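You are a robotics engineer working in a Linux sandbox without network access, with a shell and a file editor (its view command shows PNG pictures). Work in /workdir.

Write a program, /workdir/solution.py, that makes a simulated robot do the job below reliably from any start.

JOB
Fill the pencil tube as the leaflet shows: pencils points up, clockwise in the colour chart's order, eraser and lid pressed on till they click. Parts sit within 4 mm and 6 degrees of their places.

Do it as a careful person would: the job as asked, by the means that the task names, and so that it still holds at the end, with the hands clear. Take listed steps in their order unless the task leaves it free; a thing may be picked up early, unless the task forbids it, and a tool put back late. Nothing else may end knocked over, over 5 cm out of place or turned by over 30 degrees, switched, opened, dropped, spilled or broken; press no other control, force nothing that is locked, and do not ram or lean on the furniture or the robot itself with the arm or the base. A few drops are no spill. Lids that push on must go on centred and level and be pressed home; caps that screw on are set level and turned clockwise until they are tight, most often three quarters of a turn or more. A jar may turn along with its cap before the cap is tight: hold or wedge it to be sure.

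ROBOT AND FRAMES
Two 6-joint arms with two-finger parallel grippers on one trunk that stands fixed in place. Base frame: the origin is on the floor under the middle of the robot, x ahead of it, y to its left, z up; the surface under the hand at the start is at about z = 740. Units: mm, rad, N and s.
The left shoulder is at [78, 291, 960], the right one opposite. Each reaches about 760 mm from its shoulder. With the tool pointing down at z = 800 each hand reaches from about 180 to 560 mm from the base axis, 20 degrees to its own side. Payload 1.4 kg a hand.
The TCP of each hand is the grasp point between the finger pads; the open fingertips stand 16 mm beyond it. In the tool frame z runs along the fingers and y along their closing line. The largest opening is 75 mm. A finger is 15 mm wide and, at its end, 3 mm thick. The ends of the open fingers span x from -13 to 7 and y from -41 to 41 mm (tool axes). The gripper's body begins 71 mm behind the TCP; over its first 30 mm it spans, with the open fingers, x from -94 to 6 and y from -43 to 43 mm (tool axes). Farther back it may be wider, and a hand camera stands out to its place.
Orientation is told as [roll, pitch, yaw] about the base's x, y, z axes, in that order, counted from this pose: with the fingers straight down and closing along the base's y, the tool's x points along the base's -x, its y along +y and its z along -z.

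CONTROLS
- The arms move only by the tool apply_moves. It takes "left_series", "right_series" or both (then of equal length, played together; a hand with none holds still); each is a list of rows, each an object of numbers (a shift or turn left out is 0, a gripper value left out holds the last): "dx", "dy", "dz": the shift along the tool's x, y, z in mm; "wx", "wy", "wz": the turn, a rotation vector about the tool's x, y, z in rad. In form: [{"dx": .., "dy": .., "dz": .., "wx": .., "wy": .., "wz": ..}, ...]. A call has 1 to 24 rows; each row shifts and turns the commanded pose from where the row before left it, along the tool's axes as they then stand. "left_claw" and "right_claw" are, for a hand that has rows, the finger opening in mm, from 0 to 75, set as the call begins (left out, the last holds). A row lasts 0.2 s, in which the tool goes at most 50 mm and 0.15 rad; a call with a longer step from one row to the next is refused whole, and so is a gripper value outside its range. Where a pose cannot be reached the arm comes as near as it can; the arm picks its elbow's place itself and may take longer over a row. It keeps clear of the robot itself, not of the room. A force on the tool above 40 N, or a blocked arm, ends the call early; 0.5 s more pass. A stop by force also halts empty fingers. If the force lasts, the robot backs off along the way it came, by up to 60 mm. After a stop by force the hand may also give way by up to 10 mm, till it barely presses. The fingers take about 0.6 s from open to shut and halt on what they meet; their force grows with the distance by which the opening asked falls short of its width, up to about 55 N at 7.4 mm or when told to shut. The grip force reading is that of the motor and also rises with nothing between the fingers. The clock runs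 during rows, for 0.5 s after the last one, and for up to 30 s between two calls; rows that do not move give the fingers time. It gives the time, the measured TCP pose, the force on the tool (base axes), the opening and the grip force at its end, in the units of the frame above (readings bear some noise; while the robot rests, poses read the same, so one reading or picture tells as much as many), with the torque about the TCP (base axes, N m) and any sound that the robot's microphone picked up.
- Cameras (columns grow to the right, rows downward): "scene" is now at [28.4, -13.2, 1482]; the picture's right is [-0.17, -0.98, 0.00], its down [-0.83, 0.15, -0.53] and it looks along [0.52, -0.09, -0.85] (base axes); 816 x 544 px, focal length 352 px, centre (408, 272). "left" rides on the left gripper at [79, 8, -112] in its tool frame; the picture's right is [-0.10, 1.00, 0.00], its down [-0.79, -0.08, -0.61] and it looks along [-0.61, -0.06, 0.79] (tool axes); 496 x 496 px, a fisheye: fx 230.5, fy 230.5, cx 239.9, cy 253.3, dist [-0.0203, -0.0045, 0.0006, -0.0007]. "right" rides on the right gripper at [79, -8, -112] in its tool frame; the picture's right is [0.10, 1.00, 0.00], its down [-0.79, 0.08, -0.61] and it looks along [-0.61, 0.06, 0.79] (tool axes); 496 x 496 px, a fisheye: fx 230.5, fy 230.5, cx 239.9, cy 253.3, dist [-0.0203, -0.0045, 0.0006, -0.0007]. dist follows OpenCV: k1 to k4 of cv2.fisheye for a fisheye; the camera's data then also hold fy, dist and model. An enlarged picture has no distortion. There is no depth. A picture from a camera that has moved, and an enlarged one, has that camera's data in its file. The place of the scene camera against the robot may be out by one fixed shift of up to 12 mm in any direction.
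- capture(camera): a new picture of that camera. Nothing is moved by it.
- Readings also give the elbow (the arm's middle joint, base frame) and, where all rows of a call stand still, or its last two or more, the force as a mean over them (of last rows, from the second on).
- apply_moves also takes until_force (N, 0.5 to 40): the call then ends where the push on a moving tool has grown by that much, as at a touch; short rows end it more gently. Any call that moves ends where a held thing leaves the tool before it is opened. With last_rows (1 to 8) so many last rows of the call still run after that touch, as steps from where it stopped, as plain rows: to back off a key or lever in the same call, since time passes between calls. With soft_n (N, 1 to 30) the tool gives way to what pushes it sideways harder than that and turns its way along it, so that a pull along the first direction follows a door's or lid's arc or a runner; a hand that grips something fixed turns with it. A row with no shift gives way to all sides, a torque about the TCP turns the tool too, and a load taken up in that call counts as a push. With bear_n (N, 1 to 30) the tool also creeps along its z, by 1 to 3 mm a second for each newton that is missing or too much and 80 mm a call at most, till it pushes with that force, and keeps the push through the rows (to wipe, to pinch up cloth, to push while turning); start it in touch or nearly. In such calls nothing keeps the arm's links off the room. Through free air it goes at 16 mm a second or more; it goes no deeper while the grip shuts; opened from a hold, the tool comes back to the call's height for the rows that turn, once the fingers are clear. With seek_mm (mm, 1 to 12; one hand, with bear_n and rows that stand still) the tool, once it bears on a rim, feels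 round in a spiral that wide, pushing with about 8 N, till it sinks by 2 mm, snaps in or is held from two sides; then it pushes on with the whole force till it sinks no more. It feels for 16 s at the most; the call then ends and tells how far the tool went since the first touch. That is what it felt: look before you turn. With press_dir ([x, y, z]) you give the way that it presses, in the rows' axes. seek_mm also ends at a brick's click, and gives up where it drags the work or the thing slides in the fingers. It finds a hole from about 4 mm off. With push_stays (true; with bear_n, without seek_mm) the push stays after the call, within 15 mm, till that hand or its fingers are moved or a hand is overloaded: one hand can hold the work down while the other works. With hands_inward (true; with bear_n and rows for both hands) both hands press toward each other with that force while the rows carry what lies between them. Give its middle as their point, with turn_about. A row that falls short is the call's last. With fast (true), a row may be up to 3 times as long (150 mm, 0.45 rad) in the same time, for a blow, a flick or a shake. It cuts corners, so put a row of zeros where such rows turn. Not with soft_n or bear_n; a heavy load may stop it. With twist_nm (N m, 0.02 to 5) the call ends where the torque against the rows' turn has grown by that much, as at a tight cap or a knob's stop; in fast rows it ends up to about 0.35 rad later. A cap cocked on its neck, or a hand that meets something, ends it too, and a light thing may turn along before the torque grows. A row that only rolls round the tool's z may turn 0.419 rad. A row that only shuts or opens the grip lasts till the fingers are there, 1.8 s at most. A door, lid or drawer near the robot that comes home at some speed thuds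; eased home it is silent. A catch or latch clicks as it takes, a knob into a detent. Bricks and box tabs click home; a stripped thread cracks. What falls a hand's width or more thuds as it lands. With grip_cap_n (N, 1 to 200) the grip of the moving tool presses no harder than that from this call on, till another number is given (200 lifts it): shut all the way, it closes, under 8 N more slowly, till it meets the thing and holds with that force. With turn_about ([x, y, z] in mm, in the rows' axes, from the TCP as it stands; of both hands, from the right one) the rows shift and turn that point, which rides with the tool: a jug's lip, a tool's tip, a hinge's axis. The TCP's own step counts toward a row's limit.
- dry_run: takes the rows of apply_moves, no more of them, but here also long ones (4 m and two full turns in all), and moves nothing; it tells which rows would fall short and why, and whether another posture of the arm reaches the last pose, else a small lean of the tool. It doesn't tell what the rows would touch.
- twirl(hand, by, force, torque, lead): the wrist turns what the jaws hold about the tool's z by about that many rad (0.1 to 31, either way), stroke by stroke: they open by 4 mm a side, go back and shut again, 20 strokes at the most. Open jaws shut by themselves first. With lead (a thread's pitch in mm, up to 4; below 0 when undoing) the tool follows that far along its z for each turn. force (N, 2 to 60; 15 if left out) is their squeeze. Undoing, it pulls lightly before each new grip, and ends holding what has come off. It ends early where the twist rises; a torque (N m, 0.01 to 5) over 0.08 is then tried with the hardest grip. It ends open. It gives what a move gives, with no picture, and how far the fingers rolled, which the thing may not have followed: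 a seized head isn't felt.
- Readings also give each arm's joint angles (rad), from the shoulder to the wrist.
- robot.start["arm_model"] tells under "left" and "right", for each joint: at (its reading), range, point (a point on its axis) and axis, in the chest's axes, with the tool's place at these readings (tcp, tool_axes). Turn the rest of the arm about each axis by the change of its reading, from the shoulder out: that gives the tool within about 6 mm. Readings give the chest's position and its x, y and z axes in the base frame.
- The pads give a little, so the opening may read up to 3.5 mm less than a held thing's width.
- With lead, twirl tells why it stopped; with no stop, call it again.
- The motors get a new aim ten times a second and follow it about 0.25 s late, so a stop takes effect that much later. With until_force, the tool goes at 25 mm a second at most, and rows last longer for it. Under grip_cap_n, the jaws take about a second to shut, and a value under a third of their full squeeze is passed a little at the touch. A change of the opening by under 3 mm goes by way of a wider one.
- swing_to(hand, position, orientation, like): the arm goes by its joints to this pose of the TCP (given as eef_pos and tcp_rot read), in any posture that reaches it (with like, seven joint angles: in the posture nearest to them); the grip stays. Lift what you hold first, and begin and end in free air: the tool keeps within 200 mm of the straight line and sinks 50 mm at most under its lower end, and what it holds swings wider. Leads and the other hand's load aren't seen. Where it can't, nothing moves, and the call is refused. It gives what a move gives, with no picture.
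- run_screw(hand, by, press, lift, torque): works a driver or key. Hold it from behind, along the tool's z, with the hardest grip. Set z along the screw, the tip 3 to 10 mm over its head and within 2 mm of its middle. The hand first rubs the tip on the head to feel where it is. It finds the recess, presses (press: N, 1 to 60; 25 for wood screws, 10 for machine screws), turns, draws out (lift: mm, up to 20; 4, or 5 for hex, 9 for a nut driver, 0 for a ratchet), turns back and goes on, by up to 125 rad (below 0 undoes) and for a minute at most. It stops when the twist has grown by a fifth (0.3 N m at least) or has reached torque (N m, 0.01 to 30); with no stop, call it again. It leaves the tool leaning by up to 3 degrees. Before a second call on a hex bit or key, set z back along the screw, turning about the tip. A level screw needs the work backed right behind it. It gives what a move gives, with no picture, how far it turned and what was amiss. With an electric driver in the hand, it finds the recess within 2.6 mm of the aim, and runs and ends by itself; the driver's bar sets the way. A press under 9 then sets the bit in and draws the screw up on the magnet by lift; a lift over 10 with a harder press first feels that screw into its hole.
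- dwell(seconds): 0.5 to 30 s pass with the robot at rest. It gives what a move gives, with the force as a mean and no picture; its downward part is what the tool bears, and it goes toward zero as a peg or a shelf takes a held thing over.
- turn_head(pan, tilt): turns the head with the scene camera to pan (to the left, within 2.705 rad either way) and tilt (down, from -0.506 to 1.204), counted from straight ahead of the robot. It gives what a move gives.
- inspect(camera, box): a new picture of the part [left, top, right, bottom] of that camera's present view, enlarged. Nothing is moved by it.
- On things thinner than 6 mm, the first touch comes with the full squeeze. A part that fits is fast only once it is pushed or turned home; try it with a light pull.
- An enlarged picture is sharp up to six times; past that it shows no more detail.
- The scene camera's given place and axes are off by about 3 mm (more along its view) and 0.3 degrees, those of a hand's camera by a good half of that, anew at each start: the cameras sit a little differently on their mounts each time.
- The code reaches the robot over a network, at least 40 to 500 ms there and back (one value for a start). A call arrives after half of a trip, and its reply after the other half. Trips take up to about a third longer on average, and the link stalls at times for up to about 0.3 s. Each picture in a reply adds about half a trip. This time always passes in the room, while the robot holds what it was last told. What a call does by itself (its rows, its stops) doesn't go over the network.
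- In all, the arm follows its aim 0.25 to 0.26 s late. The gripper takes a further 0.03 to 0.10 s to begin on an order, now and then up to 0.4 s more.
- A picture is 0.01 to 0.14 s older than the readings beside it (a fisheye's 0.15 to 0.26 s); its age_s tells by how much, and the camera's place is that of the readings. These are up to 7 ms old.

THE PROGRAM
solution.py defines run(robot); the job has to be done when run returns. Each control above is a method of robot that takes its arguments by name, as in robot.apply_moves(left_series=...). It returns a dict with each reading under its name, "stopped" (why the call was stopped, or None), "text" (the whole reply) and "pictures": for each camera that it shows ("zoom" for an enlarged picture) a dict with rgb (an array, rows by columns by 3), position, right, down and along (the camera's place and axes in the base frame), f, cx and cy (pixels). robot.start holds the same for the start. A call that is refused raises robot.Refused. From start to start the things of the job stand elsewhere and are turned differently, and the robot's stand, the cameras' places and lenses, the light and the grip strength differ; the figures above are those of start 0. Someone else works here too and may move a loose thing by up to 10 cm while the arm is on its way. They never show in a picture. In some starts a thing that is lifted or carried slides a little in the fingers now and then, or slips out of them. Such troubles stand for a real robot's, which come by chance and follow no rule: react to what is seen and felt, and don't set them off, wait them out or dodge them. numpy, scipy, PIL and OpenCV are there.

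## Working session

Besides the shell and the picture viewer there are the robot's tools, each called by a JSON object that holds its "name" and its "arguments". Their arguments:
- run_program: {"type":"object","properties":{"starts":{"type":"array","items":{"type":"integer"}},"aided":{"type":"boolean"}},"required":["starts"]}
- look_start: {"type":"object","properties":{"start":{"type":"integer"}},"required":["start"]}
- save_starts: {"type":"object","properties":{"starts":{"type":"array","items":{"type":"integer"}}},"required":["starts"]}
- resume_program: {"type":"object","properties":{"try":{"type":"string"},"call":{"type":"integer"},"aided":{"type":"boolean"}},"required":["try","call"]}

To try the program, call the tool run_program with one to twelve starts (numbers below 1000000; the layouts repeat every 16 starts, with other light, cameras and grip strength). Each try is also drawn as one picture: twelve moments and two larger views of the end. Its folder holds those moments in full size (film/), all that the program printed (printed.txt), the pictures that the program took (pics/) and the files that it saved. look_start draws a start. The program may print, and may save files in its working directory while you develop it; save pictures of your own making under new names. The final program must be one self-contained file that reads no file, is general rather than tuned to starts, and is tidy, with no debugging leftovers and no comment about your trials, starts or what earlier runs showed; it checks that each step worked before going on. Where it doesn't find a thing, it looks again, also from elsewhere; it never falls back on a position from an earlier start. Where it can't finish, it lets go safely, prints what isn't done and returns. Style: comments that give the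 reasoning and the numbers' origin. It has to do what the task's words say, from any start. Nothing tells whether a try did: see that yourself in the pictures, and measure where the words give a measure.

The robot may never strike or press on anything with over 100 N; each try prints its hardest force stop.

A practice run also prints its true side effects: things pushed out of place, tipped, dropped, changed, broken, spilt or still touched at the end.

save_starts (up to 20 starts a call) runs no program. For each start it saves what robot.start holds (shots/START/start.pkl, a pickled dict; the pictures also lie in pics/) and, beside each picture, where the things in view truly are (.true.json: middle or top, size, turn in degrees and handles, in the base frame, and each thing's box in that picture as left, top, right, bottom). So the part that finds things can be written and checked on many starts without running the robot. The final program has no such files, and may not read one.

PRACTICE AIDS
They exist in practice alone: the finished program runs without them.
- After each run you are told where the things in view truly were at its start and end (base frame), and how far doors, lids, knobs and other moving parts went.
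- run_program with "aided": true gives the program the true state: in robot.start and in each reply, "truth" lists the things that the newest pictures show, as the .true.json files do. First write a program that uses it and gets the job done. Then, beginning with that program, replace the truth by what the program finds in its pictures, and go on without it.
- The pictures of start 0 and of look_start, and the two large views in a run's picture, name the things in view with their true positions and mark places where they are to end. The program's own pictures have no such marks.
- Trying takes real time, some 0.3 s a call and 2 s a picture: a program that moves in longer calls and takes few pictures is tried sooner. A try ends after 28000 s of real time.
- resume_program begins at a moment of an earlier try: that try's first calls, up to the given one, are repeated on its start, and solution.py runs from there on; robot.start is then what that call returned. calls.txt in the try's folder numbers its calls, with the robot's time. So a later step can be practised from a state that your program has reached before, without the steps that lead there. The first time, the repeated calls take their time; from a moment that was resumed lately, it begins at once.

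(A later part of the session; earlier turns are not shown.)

```bash
cd /workdir/dev; cat parts/4_world.py parts/5_rig.py
```

```text
# ------------------------------------------------------------------ the estimate

def spread(shift, turn):
    """Standard deviations of a twist, each half given as one number or as three."""
    return np.concatenate([np.broadcast_to(shift, 3), np.broadcast_to(turn, 3)]).astype(float)


# What is left of an arm's error beyond its base and joint offsets, and over how much
# joint travel (rad) that rest changes; fitted to hand pictures of parts at known places.
PLAY, PLAY_TRAVEL = spread(1.5, 0.005), 0.6
# No single picture is trusted beyond this, for the errors of the shapes and of the edges.
FIT_FLOOR = spread(0.12, 0.002)
# Neighbouring edge points err alike, so a whole outline counts as so many free points at most.
FREE_POINTS = 32

TRAY_RIM = 10.0  # the trays are not tracked, so everything keeps above their rims
TRUNK_MARGIN = 15.0  # an aim leads the hand by up to 7 mm, and steering strays as far again

Fit = namedtuple("Fit", "name camera quality paint count twist covariance prior gain start")


class World:
    """Kalman filter over a tree of frames: arms, tools, cameras and parts.

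    Each frame is its parent's pose times a nominal offset times a small unknown twist.
    A tool's nominal offset comes from the joint readings plus unknown joint offsets.
    """

    def __init__(self, arms, pictures):
        self.arms = arms
        names = ["scene", *SHAPES] + [side + piece for side in arms
                                      for piece in ("", " base", " joints", " tool")]
        self.slot = {name: slice(6 * k, 6 * k + 6) for k, name in enumerate(names)}
        self.state = np.zeros(6 * len(names))
        self.covariance = np.zeros((len(self.state),) * 2)
        self.parent, self.offset = {}, {}
        # Camera errors are the task's figures; the arms' were fitted to hand pictures.
        self.attach("scene", None, pictures["scene"].pose, spread(6, 0.006))
        for side, arm in arms.items():
            self.attach(side + " base", None, arm.shoulder, spread(4, 0.018))
            self.attach(side + " joints", None, np.eye(4), spread(0.022, 0.022))
            self.attach(side + " tool", side + " base", np.eye(4), PLAY)
            self.attach(side, side + " tool", pictures[side].pose, spread(1.7, 0.003))
            self.offset[side] = inverse(arm.shoulder @ chain(arm.q)[-1]) @ pictures[side].pose

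    @property
    def parts(self):
        return [name for name in SHAPES if self.knows(name)]

    def knows(self, name):
        return name is None or (name in self.parent and self.knows(self.parent[name]))

    def pose(self, name):
        if name is None:
            return np.eye(4)
        if name.endswith(" tool"):
            return self.links(self.arms[name[:-5]])[-1]
        return self.pose(self.parent[name]) @ self.offset[name] @ from_twist(self.state[self.slot[name]])

    def relative(self, name, other):
        return inverse(self.pose(other)) @ self.pose(name)

    def links(self, arm, q=None):
        """True poses of an arm's links and tool at its present or at other joint readings."""
        base = self.pose(arm.side + " base")
        angles = (arm.q if q is None else q) + self.state[self.slot[arm.side + " joints"]]
        poses = [base @ link for link in chain(angles)]
        poses[-1] = poses[-1] @ from_twist(self.state[self.slot[arm.side + " tool"]])
        return poses

    def joints(self, arm, pose):
        """The joint readings at which the tool truly has this pose, or None."""
        play = from_twist(self.state[self.slot[arm.side + " tool"]])
        q = joints_for(inverse(self.pose(arm.side + " base")) @ pose @ inverse(play))
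        return None if q is None else q - self.state[self.slot[arm.side + " joints"]]

    def joint_motions(self, arm, about=ZERO):
        """The twist about a point that each joint gives the tool, as columns."""
        links = np.array(self.links(arm)[:6])
        axes = np.einsum("kij,kj->ki", links[:, :3, :3], AXES)
        return np.hstack([np.cross(axes, about - links[:, :3, 3]), axes]).T

    def sensitivity(self, name):
        """How a frame moves, as a twist about the base's origin, with each unknown."""
        if name is None:
            return np.zeros((6, len(self.state)))
        matrix = self.sensitivity(self.parent[name])
        matrix[:, self.slot[name]] = adjoint(self.pose(name))
        if name.endswith(" tool"):
            matrix[:, self.slot[name[:-5] + " joints"]] = self.joint_motions(self.arms[name[:-5]])
        return matrix

    def doubt(self, name, other):
        """Covariance of a frame's pose against another's, in its own axes, and its sensitivity."""
        matrix = adjoint(inverse(self.pose(name))) @ (self.sensitivity(name) - self.sensitivity(other))
        return matrix @ self.covariance @ matrix.T, matrix

    def attach(self, name, parent, pose, deviations, about=None):
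        """Start a frame afresh at a pose, riding on parent."""
        slot = self.slot[name]
        self.parent[name], self.offset[name] = parent, inverse(self.pose(parent)) @ pose
        self.state[slot] = self.covariance[slot] = self.covariance[:, slot] = 0
        self.loosen(name, deviations, about)

    def loosen(self, name, deviations, about=None):
        """Allow for an unseen motion, told in the frame's own axes or in those of about."""
        root = np.diag(deviations)
        if about is not None:
            root = adjoint(inverse(self.pose(name)) @ about) @ root
        self.covariance[self.slot[name], self.slot[name]] += root @ root.T

    def forget(self, name):
        self.parent.pop(name, None)

    def travelled(self, arm, step):
        """An arm has moved: what was known of its play fades."""
        kept, slot = np.exp(-np.linalg.norm(step) / PLAY_TRAVEL), self.slot[arm.side + " tool"]
        self.state[slot] *= kept
        self.covariance[slot] *= kept
        self.covariance[:, slot] *= kept
        self.loosen(arm.side + " tool", PLAY * np.sqrt(1 - kept ** 2))
        # The first joint has 0.003 rad of backlash each way, which its reading does not show.
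        self.loosen(arm.side + " joints", np.eye(6)[0] * min(abs(step[0]), 0.002))

    # -- what is in the way

    def pieces(self, arm, q=None, opening=None):
        """Poses and hulls of an arm's pieces."""
        links = self.links(arm, q)
        half = (arm.width if opening is None else opening) / 2
        return ([(links[k], hull) for k, hull in PIECES]
                + [(links[-1] @ frame(Y * side * half), hull) for side, hull in FINGERS.items()])

    def obstacles(self, arm, ignore=()):
        """Points on the parts and on the other arm, which an arm has to keep away from."""
        points = [carry(self.pose(name), SHAPES[name].skin) for name in self.parts
                  if name != arm.holds and name not in ignore]
        for other in self.arms.values():
            if other is not arm:
                points += [carry(pose, hull.skin) for pose, hull in self.pieces(other)]
        return np.vstack(points)

    def clearance(self, arm, q, obstacles, opening=None, coarse=True):
        """The least distance of an arm from the obstacles, the table and the trunk.

        Coarse moves also have to keep the load clear, and the fingertips off the table.
        """
        pieces = self.pieces(arm, q, opening)[2:]
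        faces = np.vstack([hull.faces @ inverse(pose) for pose, hull in pieces])
        gaps = (obstacles @ faces[:, :3].T + faces[:, 3]).reshape(len(obstacles), len(pieces), -1).max(-1)
        low = [carry(pose, hull.skin)[:, 2].min() for pose, hull in pieces[:None if coarse else -2]]
        gap = min(gaps.min(), min(low) - TABLE - TRAY_RIM, arm.trunk_gap(q) - TRUNK_MARGIN)
        if arm.holds and coarse:
            shape = SHAPES[arm.holds]
            pose = self.links(arm, q)[-1] @ self.relative(arm.holds, arm.side + " tool")
            gap = min(gap, shape.distance(carry(inverse(pose), obstacles)),
                      carry(pose, shape.skin)[:, 2].min() - TABLE - TRAY_RIM)
        return gap

    def blinds(self, camera):
        """A test for points that the robot or another part hides from a camera."""
        eye, faces = self.pose(camera)[:3, 3], []
        for arm in self.arms.values():
            margin = 1.5 if arm.side == camera else 4  # a hand's own fingers are known best
            faces += [hull.faces @ inverse(pose) - [0, 0, 0, margin] for pose, hull in self.pieces(arm)]
        faces = np.array([f for f in faces if (f @ [*eye, 1]).max() > 0])  # not the camera's own case
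        at_eye = faces @ [*eye, 1]
        parts = {name: inverse(self.pose(name)) for name in self.parts}

        def hidden(points, own):
            at_point = np.einsum("hfk,nk->nhf", faces[..., :3], points) + faces[..., 3]
            crossing = at_point / (at_point - at_eye + 1e-9)
            enters = np.where(at_point > 0, np.where(at_eye > 0, 2, crossing), 0).max(-1)
            leaves = np.where(at_eye > 0, np.where(at_point > 0, -1, crossing), 1).min(-1)
            mask = (enters < leaves).any(-1)
            for name, back in parts.items():
                if name != own:
                    mask |= SHAPES[name].hides(carry(back, points), carry(back, eye), 0.8)
            return mask
        return hidden

    # -- measuring

    def sight(self, picture, name, pose, hidden):
        """A test for the points of a part at a pose (camera's axes) that a picture can show."""
        placed = self.pose(picture.camera) @ pose
        return lambda points: picture.shows(carry(pose, points)) & ~hidden(carry(placed, points), name)

    def visible(self, picture, name, pose, hidden):
        """The outline and the paint of a part at a pose, as far as a picture can show them."""
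        shape, eye, seen = SHAPES[name], inverse(pose)[:3, 3], self.sight(picture, name, pose, hidden)
        outline = shape.outline(eye)
        keep = seen(outline.points) & ~shape.hides(outline.points, eye, -0.5)
        paints = [(colour, spots[seen(spots)]) for colour, spots in shape.paints]
        return Outline(*(a[keep] for a in outline)), paints

    def fit(self, picture, name):
        """Fit a part's outline to a picture without changing the estimate; None if out of sight."""
        start = self.relative(name, picture.camera)
        prior, matrix = self.doubt(name, picture.camera)
        prior += np.diag(FIT_FLOOR ** 2)
        hidden, upright_pencil = self.blinds(picture.camera), name in PENCILS and stands(self.pose(name))
        outline, paints = self.visible(picture, name, start, hidden)
        if len(outline.points) < 10:
            return None
        twist = Template(picture, start, outline, paints).search(prior)
        pose, foot = start @ from_twist(twist), None
        own_load = self.parent[name] == picture.camera + " tool"
        # From the head, a foot that is down among the other pencils is too easily mistaken.
        if upright_pencil and (own_load or self.pose(name)[2, 3] > TABLE + 200):
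            foot = pencil_foot(picture, pose, self.sight(picture, name, pose, hidden))
        if upright_pencil and own_load and not foot:
            return None  # it can only slip in the plane that this camera sees edge on
        foot_slope, foot_offset = foot or (np.zeros(6), 0)
        # The seventh unknown is a swelling of the whole outline, by blur or by a pencil's roll.
        unknown, stiffness = np.append(twist, 0), np.zeros((7, 7))
        stiffness[:6, :6] = np.linalg.inv(prior)
        for reach, foot_weight in ((3.0, 20), (2.0, 0.5)):  # at first the foot overrules all edges
            pose = start @ from_twist(unknown[:6])
            outline, paints = self.visible(picture, name, pose, hidden)
            if len(outline.points) < 10:
                return None
            pixels, normals, shifts, swelling = in_picture(picture, pose, outline)
            per_mm = np.linalg.norm(shifts[:, :3], axis=1).mean()
            loose, tolerance = SHAPES[name].loose_edge, 0.6 + 0.08 * per_mm
            stiffness[6, 6] = 1 / (loose ** 2 + (0.1 / per_mm) ** 2)
            swollen = pixels + normals * (swelling * unknown[6])[:, None]
            offsets, clearness = picture.edges_near(swollen, normals, reach + (0.1 + loose) * per_mm)
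            slopes = np.vstack([np.column_stack([shifts, swelling]), [*foot_slope, 0]])
            wanted = np.append(offsets + slopes[:-1] @ unknown, foot_offset + foot_slope @ twist)
            for widening in (3, 2, 1.4, 1, 1):
                misses = (wanted - slopes @ unknown)[:-1] / (tolerance * widening)
                weights = clearness / (1 + misses ** 2) ** 2
                weights = np.append(weights / (1 + weights.sum() / FREE_POINTS), foot_weight)
                normal = stiffness + slopes.T * weights @ slopes / tolerance ** 2
                unknown = np.linalg.solve(normal, slopes.T * weights @ wanted / tolerance ** 2)
        quality = np.mean(clearness * (abs(wanted - slopes @ unknown)[:-1] < 1.3 * tolerance))
        colour, spots = paints[0]
        paint = picture.like(colour, carry(pose, spots)).mean() if len(spots) else 0.25
        if upright_pencil and len(spots) > 2:  # its neighbours have the same outline
            quality *= np.interp(picture.share(name, carry(pose, spots)), (0.05, 0.2), (0.4, 1))
        elif self.parent[name] is None:  # a loose thing may be mistaken for another
            quality *= np.interp(paint, (0, 0.25), (0.5, 1))
        if foot and unknown @ stiffness @ unknown > 5 ** 2:  # it ends where it cannot
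            quality = 0
        gain = self.covariance @ matrix.T @ stiffness[:6, :6]
        return Fit(name, picture.camera, quality, paint, len(pixels), unknown[:6],
                   np.linalg.inv(normal)[:6, :6], prior, gain, start)

    def accept(self, fit):
        """Take a fit into the estimate. A second step makes up for the curvature of large turns."""
        matrix = self.doubt(fit.name, fit.camera)[1]
        goal = fit.start @ from_twist(matrix @ fit.gain @ fit.twist)
        self.state += fit.gain @ fit.twist
        self.state += fit.gain @ twist_of(inverse(self.relative(fit.name, fit.camera)) @ goal)
        self.covariance -= fit.gain @ (fit.prior - fit.covariance) @ fit.gain.T
        self.covariance = (self.covariance + self.covariance.T) / 2


# ------------------------------------------------------------------ moving and looking

# The share of an outline found on edges: true fits give 0.6 to 0.95, false ones less.
GOOD_FIT, SURE_FIT = 0.5, 0.6
# By how much a joint that is moved misses its goal (rad); the first one has backlash too.
STEER_SCATTER = np.array([0.0030, 0.0012, 0.0016, 0.0012, 0.0012, 0.0012])
JOINT_SETS = np.array(list(itertools.product((0, 1), repeat=6)))


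def allowance(within, turn=0.12):
    """The miss that may be left: sideways, in height, in lean and in turn about the upright."""
    lean = min(0.012 * within, turn)
    return np.array([within, within, max(within, 2), lean, lean, turn])


class Rig:
    """The robot's controls, kept in step with the estimate."""

    def __init__(self, robot):
        self.robot = robot
        self.arms = {side: Arm(side, robot.start) for side in ("left", "right")}
        self.views = {name: Picture(name, data) for name, data in robot.start["pictures"].items()}
        self.world = World(self.arms, self.views)
        self.mounts = {side: [] for side in self.arms}  # how cameras' and tools' readings differ
        self.clicks = 0

    def tool(self, arm):
        return self.world.pose(arm.side + " tool")

    def listen(self, reply):
        heard = str(reply.get("heard"))
        self.clicks += "snap" in heard or "click" in heard
        return reply

    def note(self, reply):
        """Take in the readings of a reply."""
        self.listen(reply)
        for arm in self.arms.values():
            before = arm.q
            arm.read(reply)
            self.world.travelled(arm, arm.q - before)

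    def anchor(self, arm, aim):
        """Set the robot's commanded pose outright, as rows can only shift it from where it is."""
        pose = arm.shoulder @ chain(aim)[-1] @ frame(turn=-Y * np.pi)
        arm.aim = aim
        with suppress(self.robot.Refused):
            self.note(self.robot.swing_to(
                hand=arm.side, position=pose[:3, 3].tolist(), like=arm.posture,
                orientation=Rotation.from_matrix(pose[:3, :3]).as_euler("xyz").tolist()))

    def play(self, arm, aims, still=1, **options):
        """Take an arm's aim through joint angles, a row each. Tells why, if it was cut short."""
        rows = arm.rows_through(aims) + [{}] * still
        if len(aims):
            arm.aim, arm.parked = aims[-1], False
        for first in range(0, len(rows), 24):
            options[arm.side + "_series"] = rows[first:first + 24]
            reply = self.robot.apply_moves(**options)
            self.note(reply)
            why = reply["stopped"] or next((key for key in reply if "out of reach" in key), None)
            if why:  # a stop changes what both arms are commanded to
                for each in self.arms.values():
                    self.anchor(each, each.q)
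                return why
        return None

    def drive(self, arm, waypoints, stride, moved=np.ones(6), extra=np.zeros(6), **options):
        """Move the joints through waypoints, each aim leading its joint by friction and lag."""
        path, here = [], arm.q
        for waypoint in waypoints:
            path += between(here, waypoint, stride)
            here = waypoint
        steps = np.diff([arm.q, *path, path[-1]], axis=0)
        way = np.where(abs(steps[-2]) > 1e-6, np.sign(steps[-2]), 0) * moved
        # A joint that is to stay gets its aim eased toward the middle of its friction.
        middle = (arm.slack[1] - arm.slack[-1]) / 2
        rest = middle + 0.6 * np.clip(arm.aim - arm.q - middle - extra, -FRICTION, FRICTION)
        leads = np.where(way != 0, arm.ahead(steps[:-1]), rest) + extra + WRIST_LEAD * steps[1:]
        aims = []
        for aim in np.clip(path + leads, LOWER + 0.005, UPPER - 0.005):
            aims += between(aims[-1] if aims else arm.aim, aim, 49, 0.149)
        arm.last_way = np.where(way != 0, way, arm.last_way)
        return self.play(arm, aims, **options)

    def travel(self, arm, goal, **options):
        """Go to joint angles through free air, drawing the hand up and back where that is needed."""
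        obstacles = self.world.obstacles(arm)
        ends = [self.world.clearance(arm, q, obstacles) for q in (arm.q, goal)]
        best, best_gap = None, -np.inf
        for lifts in sorted(itertools.product((0, 0.15, 0.35, 0.6), repeat=2), key=sum):
            # Leaning the upper arm back lifts the hand; the wrist takes back most of the tilt.
            vias = [np.clip(q + lift * np.array([0, -1, 0, 0.6, 0, 0]), LOWER + 0.05, UPPER - 0.05)
                    for q, lift in zip((arm.q, goal), lifts) if lift]
            route = [arm.q, *vias, goal]
            path = [q for a, b in zip(route, route[1:]) for q in between(a, b, 30)]
            # 35 mm cover the lag and the cut corners; next to the ends their own gap must do.
            wanted = [min(35, ends[0] + 4 * k, ends[1] + 4 * (len(path) - 1 - k)) for k in range(len(path))]
            gap = min(self.world.clearance(arm, q, obstacles) - want for q, want in zip(path, wanted))
            if gap > best_gap:
                best, best_gap = route[1:], gap
            if gap > -1:
                break
        if best_gap < -25:
            raise Setback(f"the {arm.side} arm found no free way")
        if why := self.drive(arm, best, 42, still=3, **options):
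            raise Setback(f"the {arm.side} arm was stopped: {why}")

    def park(self, arm, swing=0.9):
        """Fold an arm away to its own side, where it hides nothing."""
        goal = np.array([swing * arm.outward, -0.35, 1.95, 0.8, 0, 0])
        if abs(goal - arm.q).max() > 0.15:
            self.travel(arm, goal)
            self.anchor(arm, arm.aim)  # hundreds of rows add up to some thousandths of a rad
        arm.parked = True

    def relax(self, arm):
        """Bring the aims back to within the joints' friction, so that the hand pushes no more."""
        self.drive(arm, [arm.q], 10, np.zeros(6))

    def miss(self, arm, goal, point, q=None):
        """What a point of the tool and the tool's turn lack of a goal pose, in the base's axes."""
        tool = self.world.links(arm, q)[-1]
        return np.concatenate([carry(goal, point) - carry(tool, point), twist_of(goal @ inverse(tool))[3:]])

    def steer(self, arm, goal, point, allowed, stride, push=None):
        """One step toward a goal pose, weighing the miss at a point of the tool by what is allowed.

        Every joint that moves adds its own scatter, so the step uses just the set of joints that
        promises the least miss. In touch with something, push (N) leans the aims downward as well.
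        """
        motions = self.world.joint_motions(arm, carry(self.tool(arm), point))
        scaled, miss = motions / allowed[:, None], self.miss(arm, goal, point) / allowed
        solvers = np.linalg.pinv(scaled * JOINT_SETS[:, None, :])
        steps = solvers @ miss
        scatter = STEER_SCATTER * np.where(steps * arm.last_way > 0, 1, 1.5) * JOINT_SETS
        cost = ((miss - steps @ scaled.T) ** 2).sum(1) + (scatter ** 2 * (scaled ** 2).sum(0)).sum(1)
        choice = 1 + np.argmin(cost[1:])
        step = steps[choice]
        step = step + solvers[choice] @ (self.miss(arm, goal, point, arm.q + step) / allowed)
        step = (step - np.clip(0.15 * step, -0.002, 0.002)) * JOINT_SETS[choice]  # short needs no turning back
        if room_left(arm.q + step) < 0:
            raise Setback(f"the {arm.side} arm is at the end of its reach")
        extra = -(push or 0) * motions[2] / 1000 / STIFFNESS
        still = int(abs(step).max() > 0.004)
        if why := self.drive(arm, [arm.q + step], stride, JOINT_SETS[choice], extra, still=still):
            raise Setback(f"the {arm.side} arm was stopped: {why}")
        if push is None:
            arm.learn(step)

    def glide(self, arm, goal, point, within, turn=0.12, stride=14, leg=45):
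        """Steer along a straight line, leg by leg, until the point is within so many mm."""
        allowed, tries = allowance(within, turn), 6
        while tries > 0:
            miss = self.miss(arm, goal, point)
            if max(np.linalg.norm((miss / allowed)[:2]), abs(miss / allowed)[2:].max()) < 1:
                return
            share = 1 / np.ceil(np.linalg.norm(miss[:3]) / leg + 1e-9)
            tries -= 1 if share == 1 else 0.2
            self.steer(arm, shifted(goal, (share - 1) * miss[:3]), point, allowed, stride)
        if np.linalg.norm(self.miss(arm, goal, point)[:3]) > 2 * within + 3:
            raise Setback(f"the {arm.side} hand was held up")

    def claw(self, arm, opening, squeeze=200):
        """Set the fingers and give them time; told to shut, they hold with squeeze newtons."""
        arm.opening = opening
        self.play(arm, [], still=5 if opening == 0 else 2, grip_cap_n=squeeze, **{arm.side + "_claw": opening})

    def picture(self, camera, points, margin):
        """A new picture, enlarged so that it holds these points even if they are margin mm off."""
        return self.enlarged(camera, self.box(self.views[camera], carry(inverse(self.world.pose(camera)), points), margin))

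    def enlarged(self, camera, box):
        """A new picture of a box of the view, or of the whole view if there is no box."""
        if box is None:
            data = self.listen(self.robot.capture(camera=camera))["pictures"][camera]
        else:
            data = self.listen(self.robot.inspect(camera=camera, box=[int(v) for v in box]))["pictures"]["zoom"]
        picture = Picture(camera, data, self.views[camera].wood)
        if camera == "scene":
            self.world.offset[camera] = picture.pose
        else:  # the picture's pose is a newer reading of the arm than the last reply
            arm, mounts = self.arms[camera], self.mounts[camera]
            seat = inverse(arm.shoulder) @ picture.pose
            mounts.append(twist_of(inverse(chain(arm.q)[-1] @ self.world.offset[camera]) @ seat))
            arm.q = joints_for(seat @ inverse(self.world.offset[camera] @ from_twist(np.median(mounts, axis=0))))
        return picture

    @staticmethod
    def box(view, points, margin):
        """The part of a view to enlarge for points (camera's axes) that may be margin mm off."""
        points = points[view.shows(points)]
        if not len(points):
            return None
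        pixels = view.project(points)
        pad = 3 + margin * view.focal / np.linalg.norm(points, axis=1).min()
        low, high = pixels.min(0) - pad, pixels.max(0) + pad
        least = view.size / 6 if view.fisheye is None else 50  # past six times nothing is gained
        half = np.minimum(np.maximum(high - low, least), view.size) / 2
        middle = np.clip((low + high) / 2, half, view.size - half)
        # A fisheye's box is enlarged only if its corners lie within 63 degrees (247 pixels).
        for _ in range(12):
            if view.fisheye is None or np.linalg.norm(abs(middle - view.centre) + half) < 247:
                return [*(middle - half), *(middle + half)]
            middle, half = middle - unit(middle - view.centre), half - half / half.max()
        return None

    def look(self, camera, names, focus=None):
        """Measure parts in one picture. Per part: True if seen, False if not there, None if hidden."""
        world = self.world
        if focus is None:
            focus = np.vstack([carry(world.pose(name), SHAPES[name].skin) for name in names])
        margin = 2.5 * np.sqrt(np.diag(world.doubt(names[0], camera)[0])[:3].max())
        picture, seen = self.picture(camera, focus, margin), {}
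        for name in reversed(names):  # the first one last, when what hides it has been placed
            world.loosen(name, FIT_FLOOR / 2)  # the same view again is no fresh evidence
            fit = world.fit(picture, name)
            seen[name] = fit and bool(fit.quality > GOOD_FIT)
            if seen[name]:
                world.accept(fit)
        return seen
```

```bash
cd /workdir/dev; cat parts/6_find.py
```

```text
# ------------------------------------------------------------------ finding parts

RACK = 761.4  # height of a pencil's axis in the tray's racks

# A place where a part may be: the poses to try there, how far off they may be (told in the
# axes of place, which is a pose as well), and the camera that saw it.
Guess = namedtuple("Guess", "score place poses deviations camera")


def lying(middle, axis, length):
    """The pose of a part that lies with its middle at a point; its x is upright."""
    return along(middle - axis * length / 2, axis, np.cross(Z, axis))


def best_shift(world, picture, name, pose, shifts, fresh):
    """The best of some shifts of a part from a pose, as its score and the shifted pose."""
    shape, back = SHAPES[name], inverse(world.pose(picture.camera))
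    colour, spots = shape.paints[0]
    spots = carry(pose, spots) + shifts[:, None]
    likely = picture.like(colour, carry(back, spots)).mean(1) > 0.15
    shifts = shifts[likely & (fresh(spots).mean(1) > 0.4) if fresh else likely]
    if not len(shifts):
        return 0, pose
    eye = inverse(back @ pose)[:3, 3]
    outline = shape.outline(eye)
    keep = ~shape.hides(outline.points, eye, -0.5) & ~outline.spins.any(1)
    template = Template(picture, back @ pose, Outline(*(a[keep] for a in outline)), shape.paints)
    scores = template.scores(np.hstack([shifts @ pose[:3, :3], 0 * shifts]), 2 if fresh else 1)
    return scores.max(), shifted(pose, shifts[scores.argmax()])


def round_guesses(world, picture, name, fresh):
    """The best-scoring place of a round part in each cell of the table that a picture shows."""
    back, hidden = inverse(world.pose(picture.camera)), world.blinds(picture.camera)
    shape, cell = SHAPES[name], 80
    rests, lean = [np.eye(4)], 0.003
    if fresh and name != "holder":
        ways = circle(1, 0, int(shape.height / 3) + 8)  # from one to the next, its ends move 8 mm at most
        rests, lean = rests + [lying(Z * shape.radius, way, shape.height) for way in ways], 0.02
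    # The holder stands on the table, which fixes all heights; the rest may be 6 mm up, in a tray.
    lift = 0 if name == "holder" else 3
    deviations = spread((6, 6, max(lift, 0.3)), (lean, lean, 0.1))
    turns = np.radians((0, 12, 24)) if shape.marks else [0]  # the holes repeat every 36 degrees
    for middle in table_grid(cell) + Z * lift:
        if not picture.shows(carry(back, middle), -40):
            continue
        pixel = np.linalg.norm(carry(back, middle)) / picture.focal
        step = max((4 if fresh else 2.5) * pixel, 2.0)
        steps = np.arange(-cell / 2, cell / 2 + step, step)
        shifts = np.array(list(itertools.product(steps, steps, [0])))
        trials = [best_shift(world, picture, name, shifted(rest, middle), shifts, fresh) for rest in rests]
        scores, poses = zip(*sorted(trials, key=lambda trial: -trial[0])[:5])
        place = carry(poses[0], Z * shape.height / 2)
        if scores[0] and not hidden(place[None], name)[0]:
            poses = [pose @ frame(turn=Z * turn) for pose in poses for turn in turns]
            yield Guess(scores[0], frame(place), poses, deviations, picture.camera)


def pencil_guesses(world, picture, name, fresh):
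    """Where a picture shows a bar of a pencil's colour and length, in the racks or anywhere."""
    back = inverse(world.pose(picture.camera))

    def like(points):
        return picture.like(name, carry(back, points))

    def bar(points, way):
        aside = 9 * np.cross(Z, way)
        return like(points) - np.maximum(like(points + aside), like(points - aside))

    spots = table_grid(3) + Z * (10 if fresh else RACK - TABLE)
    spots = spots[picture.shows(carry(back, spots))]
    spots = spots[(like(spots) > 0.15) & (fresh(spots) if fresh else True)]
    # Only thin things count: the colour must fade on two opposite sides.
    thin = np.max([bar(spots, way) for way in circle(1, 0, 8)[:4]], axis=0)
    spots = spots[np.argsort(-thin)[:300]]
    ways = circle(1, 0, 180)[:90]
    runs = np.linspace(-74, 74, 12)[:, None] * ways[:, None]
    scores = bar(spots[:, None, None] + runs, ways[:, None]).mean(-1)
    paint = np.pad(np.ones(79), 6, constant_values=-1) / 79  # 157 mm of colour and none beyond
    deviations = spread((9, 7, 8), (0.04, 0.08, 0.02)) if fresh else spread((0.5, 4, 5), (0.03, 0.004, 0.02))
    for k in np.argsort(-scores.max(1))[:40]:
        way = ways[scores[k].argmax()]
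        line = spots[k] + np.arange(-168, 169, 2)[:, None] * way
        matches = np.convolve(bar(line, way) * picture.shows(carry(back, line)), paint, "same")
        middle = line[matches.argmax()]
        poses = [lying(middle, axis, 157) for axis in (way, -way)]
        yield Guess(matches.max(), lying(middle, way, 0), poses, deviations, picture.camera)


def pointed(picture, pose):
    """How far the stretch where a pencil's cone should be stands out from both its sides.

    That is 1.5 or more at a point, and 0.5 or less beyond a blunt end.
    """
    cone = carry(pose, np.array(on_axis(*range(159, 174))))
    aside = 4.5 * unit(np.cross(pose[:3, 2], cone))
    here, *sides = colour_features(picture.sample(picture.project(np.array([cone, cone + aside, cone - aside])))
                                   / picture.wood)
    return np.linalg.norm(sides - here, axis=-1).min(0).mean()


def best_apart(guesses, distance, count):
    """The best few guesses, no two of them near each other."""
    chosen = []
    for guess in sorted(guesses, key=lambda guess: -guess.score):
        if all(np.linalg.norm((guess.place - other.place)[:3, 3]) > distance for other in chosen):
            chosen.append(guess)
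    return chosen[:count]


class Finder:
    """Searches the whole table for parts whose place is not known."""

    def __init__(self, rig):
        self.rig, self.world = rig, rig.world
        self.first_view = None

    def begin(self):
        """Find all parts as they are laid out, and keep the view for telling changes later."""
        self.first_view = self.rig.enlarged("scene", None)
        self.find(list(SHAPES), self.survey())

    def changes(self):
        """A test for points at which the head sees something else than it did at first."""
        view, back = self.rig.enlarged("scene", None), inverse(self.world.pose("scene"))
        gaps = np.linalg.norm(view.features - self.first_view.features, axis=-1)
        changed = cv2.dilate(cv2.blur(gaps, (2, 2)), np.ones((5, 5))) > 0.6
        return lambda points: changed.T[tuple(view.cells(carry(back, points)))]

    def survey(self):
        """The reachable table from the scene camera, in overlapping enlarged tiles."""
        view = self.rig.views["scene"]
        spots = np.vstack([table_grid(20) + Z * z for z in (0, 120)])
        spots = carry(inverse(self.world.pose("scene")), spots)
        pixels = view.project(spots[view.shows(spots)])
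        tile, low = view.size / 2.5, pixels.min(0)
        high = np.maximum(pixels.max(0) - tile, low)
        counts = np.ceil((high - low) / (tile - 90)).astype(int) + 1  # 90 pixels hold a pencil
        for corner in itertools.product(*map(np.linspace, low, high, counts)):
            yield self.rig.enlarged("scene", [*corner, *(corner + tile)])

    def find(self, names, pictures, fresh=None):
        """Look for parts in pictures, and try the likeliest places until the outline fits at one.

        They are taken to be as laid out, unless fresh tells the points where they may have fallen.
        """
        guesses = {name: [] for name in names}
        for name in names:
            self.world.forget(name)
        for picture in pictures:
            for name in names:
                guessing = pencil_guesses if name in PENCILS else round_guesses
                guesses[name] += guessing(self.world, picture, name, fresh)
        return all([any(self.confirm(name, guess) for guess in best_apart(guesses[name], 16, 4))
                    for name in names])

    def confirm(self, name, guess):
        """Keep the one of a guess's poses that fits an enlarged picture best, if it fits well."""
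        world, options = self.world, []
        skin = np.vstack([carry(pose, SHAPES[name].skin) for pose in guess.poses])
        picture = self.rig.picture(guess.camera, skin, 20)
        for pose in guess.poses:
            world.attach(name, None, pose, guess.deviations, guess.place)
            fit = world.fit(picture, name)
            if fit:
                point = pointed(picture, fit.start @ from_twist(fit.twist)) if name in PENCILS else 0
                options.append((fit.quality + 0.6 * fit.paint + 0.3 * point, pose, fit))
        world.forget(name)
        if options:
            _, pose, fit = max(options, key=lambda option: option[0])
            if fit.quality > SURE_FIT:
                world.attach(name, None, pose, guess.deviations, guess.place)
                world.accept(fit)
        return world.knows(name)

    def search(self, name):
        """Find a part: from the head, and then with each free hand's camera from three places."""
        rig, tiles = self.rig, list(self.survey())
        if self.find([name], tiles, self.changes()) or self.find([name], tiles):
            return
        for arm in rig.arms.values():
            if arm.holds:
                continue
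            for swing in (0.35, -0.15, -0.65):
                # The hand is then 300 mm over the table, and its camera looks ahead and down.
                rig.travel(arm, np.array([swing * arm.outward, 0.25, 1.45, 1.44, 0, 0]))
                if self.find([name], [rig.enlarged(arm.side, None)], lambda points: points[..., 2] > 0):
                    return rig.park(arm)
            rig.park(arm)
        raise Setback(f"the {name} is nowhere to be seen")

    def locate(self, name):
        """Measure a loose part where it was, or else search for it. True if it has moved."""
        if self.world.knows(name):
            self.world.loosen(name, spread((1, 1, 0), 0), frame(self.world.pose(name)[:3, 3]))
            if self.rig.look("scene", [name])[name] is not False:
                return False
        self.search(name)
        return True
```

```bash
cd /workdir/dev; cat parts/7_job.py | head -300
```

```text
# ------------------------------------------------------------------ the job

# base: what a part goes on; seat: the height of its foot there; mouth: the height at which it
# enters; play: how far it can sit off centre; grip: the height of the pads on it; width: its
# width there; opening: of the fingers around it; squeeze and press: newtons for holding it
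# and, at the most, for pressing it home (the eraser clicks at about 6 and the lid at 14).
Part = namedtuple("Part", "base seat mouth play grip width opening squeeze press")
PARTS = {"tube": Part("holder", 9.6, 30, 1.0, 50, 57, 75, 12, 0),
         "insert": Part("tube", 3.6, 88, 0.8, 99, 12, 32, 25, 0),
         "eraser": Part("insert", 104, 112, 0.4, 19, 17, 40, 40, 24),
         **dict.fromkeys(PENCILS, Part("insert", 2.8, 79.8, 0.7, 150, 7, 19, 20, 0)),
         "lid": Part("tube", 68.5, 88, 0.4, 108, 58.6, 75, 25, 24)}  # in the leaflet's order
Plan = namedtuple("Plan", "arm grip tilt taking fitting")
HOPELESS = -0.5  # merits of poses run from 1 (roomy) over 0 (touching) to -1 (out of reach)
POINTS = 178  # the height of the pencils' points in the insert
# Where a pencil changes hands (given by the left hand): here all joints have 0.8 rad to spare.
HANDOVER = np.array([460.0, -17, 1000]), unit(np.array([0.113, -0.782, 0.614]))
PAD = np.array([-3.0, 0, 5])  # the middle of the pads in the tool's axes
# How far a part may shift and turn between the pads, in the tool's axes, as it is taken or carried.
SETTLING = spread((1.5, 0.4, 1.5), (0.012, 0.03, 0.012))
SLIP = spread((1.5, 0.1, 1.5), (0.004, 0.03, 0.004))
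# How far the tube and the insert can be nudged within their play.
NUDGE = spread((0.4, 0.4, 0.2), (0.005, 0.005, 0.03))


def gripping(point, heading, tilt):
    """The tool's pose with the middle of its pads at a point."""
    return hand_pose(point, heading, tilt) @ frame(-PAD)


def above_table(grip, gap):
    """A grip, raised if need be so that the fingertips keep a gap from the table."""
    return shifted(grip, Z * max(TABLE + gap - carry(grip, FINGERS[1].skin)[:, 2].min(), 0))


def grip_at(name, pose, tilt, way):
    """The grip on a part at a pose. way is the heading if it stands; if it lies, +1 leans the
    fingers toward its top and -1 toward its foot. 50 mm up, a pencil is between the racks."""
    point = carry(pose, Z * (50 if name in PENCILS and not stands(pose) else PARTS[name].grip))
    return above_table(gripping(point, way if stands(pose) else bearing(way * pose[:3, 2]), tilt), -2)


def backed(pose, distance):
    """A tool pose drawn back between the planes of its pads, a little steeper than the fingers."""
    return pose @ frame(-distance * (Z + 0.25 * X))


class Job:
    """The leaflet's steps, each with its checks."""

    def __init__(self, robot):
        self.rig = Rig(robot)
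        self.world, self.arms = self.rig.world, list(self.rig.arms.values())
        self.finder = Finder(self.rig)
        self.first_hole, self.pressed = 0, set()
        self.veer = 0  # turns the liked headings, so that a step that keeps failing goes another way

    def other(self, arm):
        return self.arms[arm is self.arms[0]]

    # -- where things go

    def mouth(self, name):
        """Where a part's foot enters its base, in the base's axes."""
        if name in PENCILS:
            return HOLES[(self.first_hole - PENCILS.index(name)) % 10]
        return Z * PARTS[name].mouth

    def seat(self, name):
        return self.mouth(name) + Z * (PARTS[name].seat - PARTS[name].mouth)

    def foot(self, name):
        """A part's foot as seen from its mouth."""
        return self.world.relative(name, PARTS[name].base)[:3, 3] - self.mouth(name)

    def entered(self, name):
        foot = self.foot(name)
        return foot[2] < 1 and np.hypot(*foot[:2]) < 3.5

    def is_home(self, name):
        """Within 3 mm and 4 degrees of its seat, which leaves the task's bounds a margin.

        A pencil's height is seen to about 3 mm only; one that sticks does so far higher up.
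        """
        pose = self.world.relative(name, PARTS[name].base)
        x, y, z = pose[:3, 3] - self.seat(name)
        return (np.hypot(x, y) < 3 and z < (7 if name in PENCILS else 3) and pose[2, 2] > np.cos(np.radians(4))
                and (name in self.pressed or not PARTS[name].press))

    def clear_height(self, name):
        """How far above its mouth a part's foot clears all that stands in the tube."""
        return 25 + (POINTS + 4 - PARTS[name].mouth if name in (*PENCILS, "lid") else 0)

    def over(self, arm, height, heading):
        """The tool's pose that holds its part upright, with the foot at a height above its mouth."""
        name = arm.holds
        foot = self.world.pose(PARTS[name].base) @ frame(self.mouth(name) + Z * height)
        tool = self.world.relative(arm.side + " tool", name)
        return foot @ frame(turn=Z * (heading + np.pi / 2 - bearing((foot @ tool)[:3, 1]))) @ tool

    def on_load(self, arm, height=0):
        """The point of the held part's axis at a height above its foot, in the tool's axes."""
        return carry(self.world.relative(arm.holds, arm.side + " tool"), Z * height)

    def hold(self, arm):
        """Height of the pads on the held part, and the tool's tilt when that stands upright."""
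        tool = self.world.relative(arm.side + " tool", arm.holds)
        return carry(tool, PAD)[2], np.arctan2(-tool[2, 0], -tool[2, 2])

    # -- planning

    def reach(self, arm, pose):
        q = self.world.joints(arm, pose)
        if room_left(q) < 0.02:
            raise Setback(f"the {arm.side} arm cannot reach that far")
        return q

    def ease(self, arm, poses, opening, ignore):
        """Up to 1: how much room an arm has at these poses, in its joints and among the parts."""
        joints = [self.world.joints(arm, pose) for pose in poses]
        if any(q is None for q in joints):
            return -1
        # An elbow at 0.55 rad is only 6 mm from full stretch, which the arm's error may use up.
        room = min(min(room_left(q), q[2] - 0.55) for q in joints)
        if room < 0.08:
            return -1
        obstacles = self.world.obstacles(arm, ignore)
        gap = min(self.world.clearance(arm, q, obstacles, opening, coarse=False) for q in joints)
        return min(room / 0.35, gap / 20, 1)

    def best_heading(self, arm, point, tilt, rise, opening, ignore, liked):
        """The roomiest heading for a grip at a point, the nearer to the liked one the better."""
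        def merit(heading):
            grip = gripping(point, heading, tilt)
            poses = [grip, backed(grip, 60), shifted(grip, Z * rise)]
            return self.ease(arm, poses, opening, ignore) - 0.25 * abs(wrap(heading - liked - self.veer))
        headings = bearing(point - arm.shoulder[:3, 3]) + np.linspace(-0.9, 0.9, 13)
        return max((merit(heading), heading) for heading in headings)

    def fitting_heading(self, arm, name, tilt):
        """From which side to fit a part: best across the scene camera's view, for two views."""
        part = PARTS[name]
        base = carry(self.world.pose(part.base), self.mouth(name) * [1, 1, 0])
        liked = bearing(base - self.world.pose("scene")[:3, 3]) - arm.outward * 1.1
        low = POINTS + 18 if name in PENCILS else part.seat + part.grip
        high = part.mouth + part.grip + self.clear_height(name)
        return self.best_heading(arm, base + Z * low, tilt, high - low, part.opening,
                                 [name, part.base, *PENCILS], liked)

    def picking_heading(self, arm, name, tilt):
        point = carry(self.world.pose(name), Z * PARTS[name].grip)
        return self.best_heading(arm, point, tilt, 40, PARTS[name].opening, [name, PARTS[name].base],
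                                 bearing(point - arm.shoulder[:3, 3]))

    def fitting_tilt(self, arm, name):
        """The merit and the tilt of the grip that suits the fitting best."""
        return max((self.fitting_heading(arm, name, tilt)[0] - 0.5 * abs(tilt - 0.8), tilt)
                   for tilt in (0.8, 0.95, 1.1, 1.25))

    def suits(self, arm):
        """Whether the job can go on from the hold that an arm has on its part."""
        name, (height, tilt) = arm.holds, self.hold(arm)
        if name in PENCILS and height < 100:
            return tilt > 0 and self.fitting_tilt(self.other(arm), name)[0] > HOPELESS
        return self.entered(name) or self.fitting_heading(arm, name, tilt)[0] > HOPELESS

    def grip_on(self, name, tilt, way):
        """The grip on a part where it is now."""
        return grip_at(name, self.world.pose(name), tilt, way)

    def ease_at(self, arm, name, grip):
        ignore = PENCILS if name in PENCILS else [name]
        return self.ease(arm, [grip, backed(grip, 65)], PARTS[name].opening, ignore)

    def plans(self, name):
        """The ways to take a loose part: arm, grip, and the merits of taking and of fitting it."""
        for arm in self.arms:
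            if stands(self.world.pose(name)):
                for tilt in (0.45, 0.6, 0.75, 0.9, 1.05, 1.2):
                    merit, heading = self.picking_heading(arm, name, tilt)
                    yield Plan(arm, partial(self.grip_on, name, tilt, heading), tilt,
                               merit, self.fitting_heading(arm, name, tilt)[0])
                continue
            # A pencil has to change hands, as no wrist can both take it and stand it up. A round
            # part that has fallen over is taken with the fingers leaning back, to be stood up.
            handed = name in PENCILS and self.fitting_tilt(self.other(arm), name)[0]
            # In other grips than these the fingers' backs would meet the insert's wide body.
            for tilt, way in (itertools.product((0, 0.2, 0.45, 0.6, 0.75), (1, -1)) if name in PENCILS
                              else ((-0.5, 1), (-0.35, 1), (0, 1), (0.2, 1), (0.8, -1), (0.95, -1))):
                grip, fitting = partial(self.grip_on, name, tilt, way), -1
                if way > 0 and name in PENCILS:
                    fitting = handed
                elif way > 0 > tilt:
                    tilt += np.pi / 2
                    fitting = self.fitting_heading(arm, name, tilt)[0]
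                yield Plan(arm, grip, tilt, self.ease_at(arm, name, grip()), fitting)

    def bare_places(self, arm, taker, tilt, picture):
        """Tool poses at a tilt that put the load on bare wood, with how well taker can take it there."""
        name, world = arm.holds, self.world
        held, back = world.relative(name, arm.side + " tool"), inverse(world.pose("scene"))
        for spot, heading in itertools.product(table_grid(40), np.linspace(-2, 2, 11)):
            grip = gripping(spot, heading, tilt)
            skin = carry(grip @ held, SHAPES[name].skin)
            grip = above_table(shifted(grip, Z * (TABLE - skin[:, 2].min())), 0)
            around = (skin[::3, None] * [1, 1, 0] + circle(35, TABLE, 6)).reshape(-1, 3)
            if np.percentile(picture.like("wood", carry(back, around)), 2) < 0.25:
                continue
            placing = self.ease_at(arm, name, grip)
            if placing > 0:
                again = ((0.6, bearing(spot - taker.shoulder[:3, 3])) if stands(grip @ held)
                         else (0.6 if name in PENCILS else -0.5, 1))
                taking = self.ease_at(taker, name, grip_at(name, grip @ held, *again))
                yield min(placing, taking) - abs(spot[1]) / 2000 - abs(heading) / 20, grip

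    def bare_place(self, arm, taker):
        """The tool's pose for putting its load down: standing if it can be, and else lying."""
        picture, tilt = self.rig.enlarged("scene", None), self.hold(arm)[1]
        for lean in (tilt, tilt - np.sign(tilt) * np.pi / 2)[arm.holds in PENCILS:]:
            if options := list(self.bare_places(arm, taker, lean, picture)):
                return max(options, key=lambda option: option[0])[1]
        raise Setback(f"there is no room to put the {arm.holds} down")

    # -- measuring

    def see(self, camera, name):
        if not self.rig.look(camera, [name])[name]:
            raise Setback(f"the {camera} camera does not show the {name} where it was")

    def see_load(self, arm, cameras):
        """Measure how the held part sits in the fingers now; it may have slid on the way."""
        for widening in (2, 6):
            self.world.loosen(arm.holds, widening * SLIP, self.rig.tool(arm))
            if any(self.rig.look(camera, [arm.holds])[arm.holds] for camera in cameras):
                return
        raise Setback(f"the {arm.holds} is not seen in the hand")

    def gauge(self, arm, cameras, slip):
        """Measure the held part together with its base; gives the foot's place from the mouth.

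        If one of them is not where it should be, both cameras look again with more leeway.
        """
        name, world = arm.holds, self.world
        base = PARTS[name].base
        names = [name, base] if base == "holder" else [name, base, world.parent[base]]
        skin, sunk = SHAPES[name].skin, max(-self.foot(name)[2], 0)
        rim = circle(40, 30, 12) if base == "holder" else circle(29, 76, 12)
        focus = np.vstack([carry(world.pose(name), skin[(skin[:, 2] > sunk - 10) & (skin[:, 2] < sunk + 45)]),
                           carry(world.pose(base), rim)])
        for widening in (0, 1.5, 6):
            world.loosen(name, max(slip, widening) * SLIP, self.rig.tool(arm))
            if widening:
                world.loosen(base, NUDGE)
            looks = [self.rig.look(camera, names, focus) for camera in cameras]
            based = any(seen[base] or (base == "insert" and seen["tube"]) for seen in looks)
            verdicts = [seen[name] for seen in looks]
            # A part that is merely hidden keeps its estimate, as does a round one in its mouth.
            if based and (False not in verdicts or (widening and any(verdicts))
                          or (name not in PENCILS and self.entered(name))):
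                return self.foot(name)
            cameras = [arm.side, "scene"]
        raise Setback(f"the {name} has slid in the fingers" if based else f"the {base} is not where it was")

    def follow_turn(self):
        """The holes look alike every 36 degrees, so the pencils in them tell how the insert is turned."""
        world = self.world
        seated = [name for name in PENCILS if world.knows(name) and world.parent[name] == "insert"]
        if not seated:
            return
        insert = world.pose("insert")
        picture = self.rig.picture("scene", carry(insert, np.vstack([HOLES, HOLES + 80 * Z])), 10)
        view, shaft = world.relative("insert", "scene"), np.vstack([circle(2, z, 4) for z in range(30, 71, 10)])

        def merit(turn):
            return sum(picture.share(name, carry(view @ frame(turn=Z * turn), self.mouth(name) + shaft))
                       for name in seated) - 0.2 * abs(turn)
        turn = max(np.radians(np.arange(-180, 180, 3)), key=merit)
        if abs(turn) > 0.12:  # less than that is within this measure's scatter
            world.attach("insert", "tube", insert @ frame(turn=Z * turn), NUDGE + spread(0, (0, 0, 0.05)))

    # -- single actions

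    def take(self, arm, name, grip, opening):
        """Close in on a part and grip it. grip() gives the tool's pose from the newest estimate."""
        rig, world, part = self.rig, self.world, PARTS[name]
        turn = 0.025 if name in PENCILS else 0.12  # the pads must lie along a pencil
        unsure = np.sqrt(np.trace(world.doubt(name, arm.side)[0][:3, :3])) > 8
        arm.opening = opening
        rig.travel(arm, self.reach(arm, backed(grip(), 110 if unsure else 65)), **{arm.side + "_claw": opening})
        for distance, within in ((60, 6), (24, 2.5), (0, 1.8))[0 if unsure else 1:]:
            self.see(arm.side, name)
            rig.glide(arm, above_table(backed(grip(), distance), 5), PAD, within, turn)
        rig.look(arm.side, [name])  # the fingers may hide it by now
        rig.glide(arm, above_table(grip(), 5), PAD, 2.2, turn)
        if above_table(grip(), 3)[2, 3] > grip()[2, 3]:
            self.lower(arm, grip())
        rig.claw(arm, 0, part.squeeze)
        if not -5 < arm.width - part.width < 2.5:
            raise Setback(f"the fingers shut to {arm.width:.0f} mm on the {name}")
```

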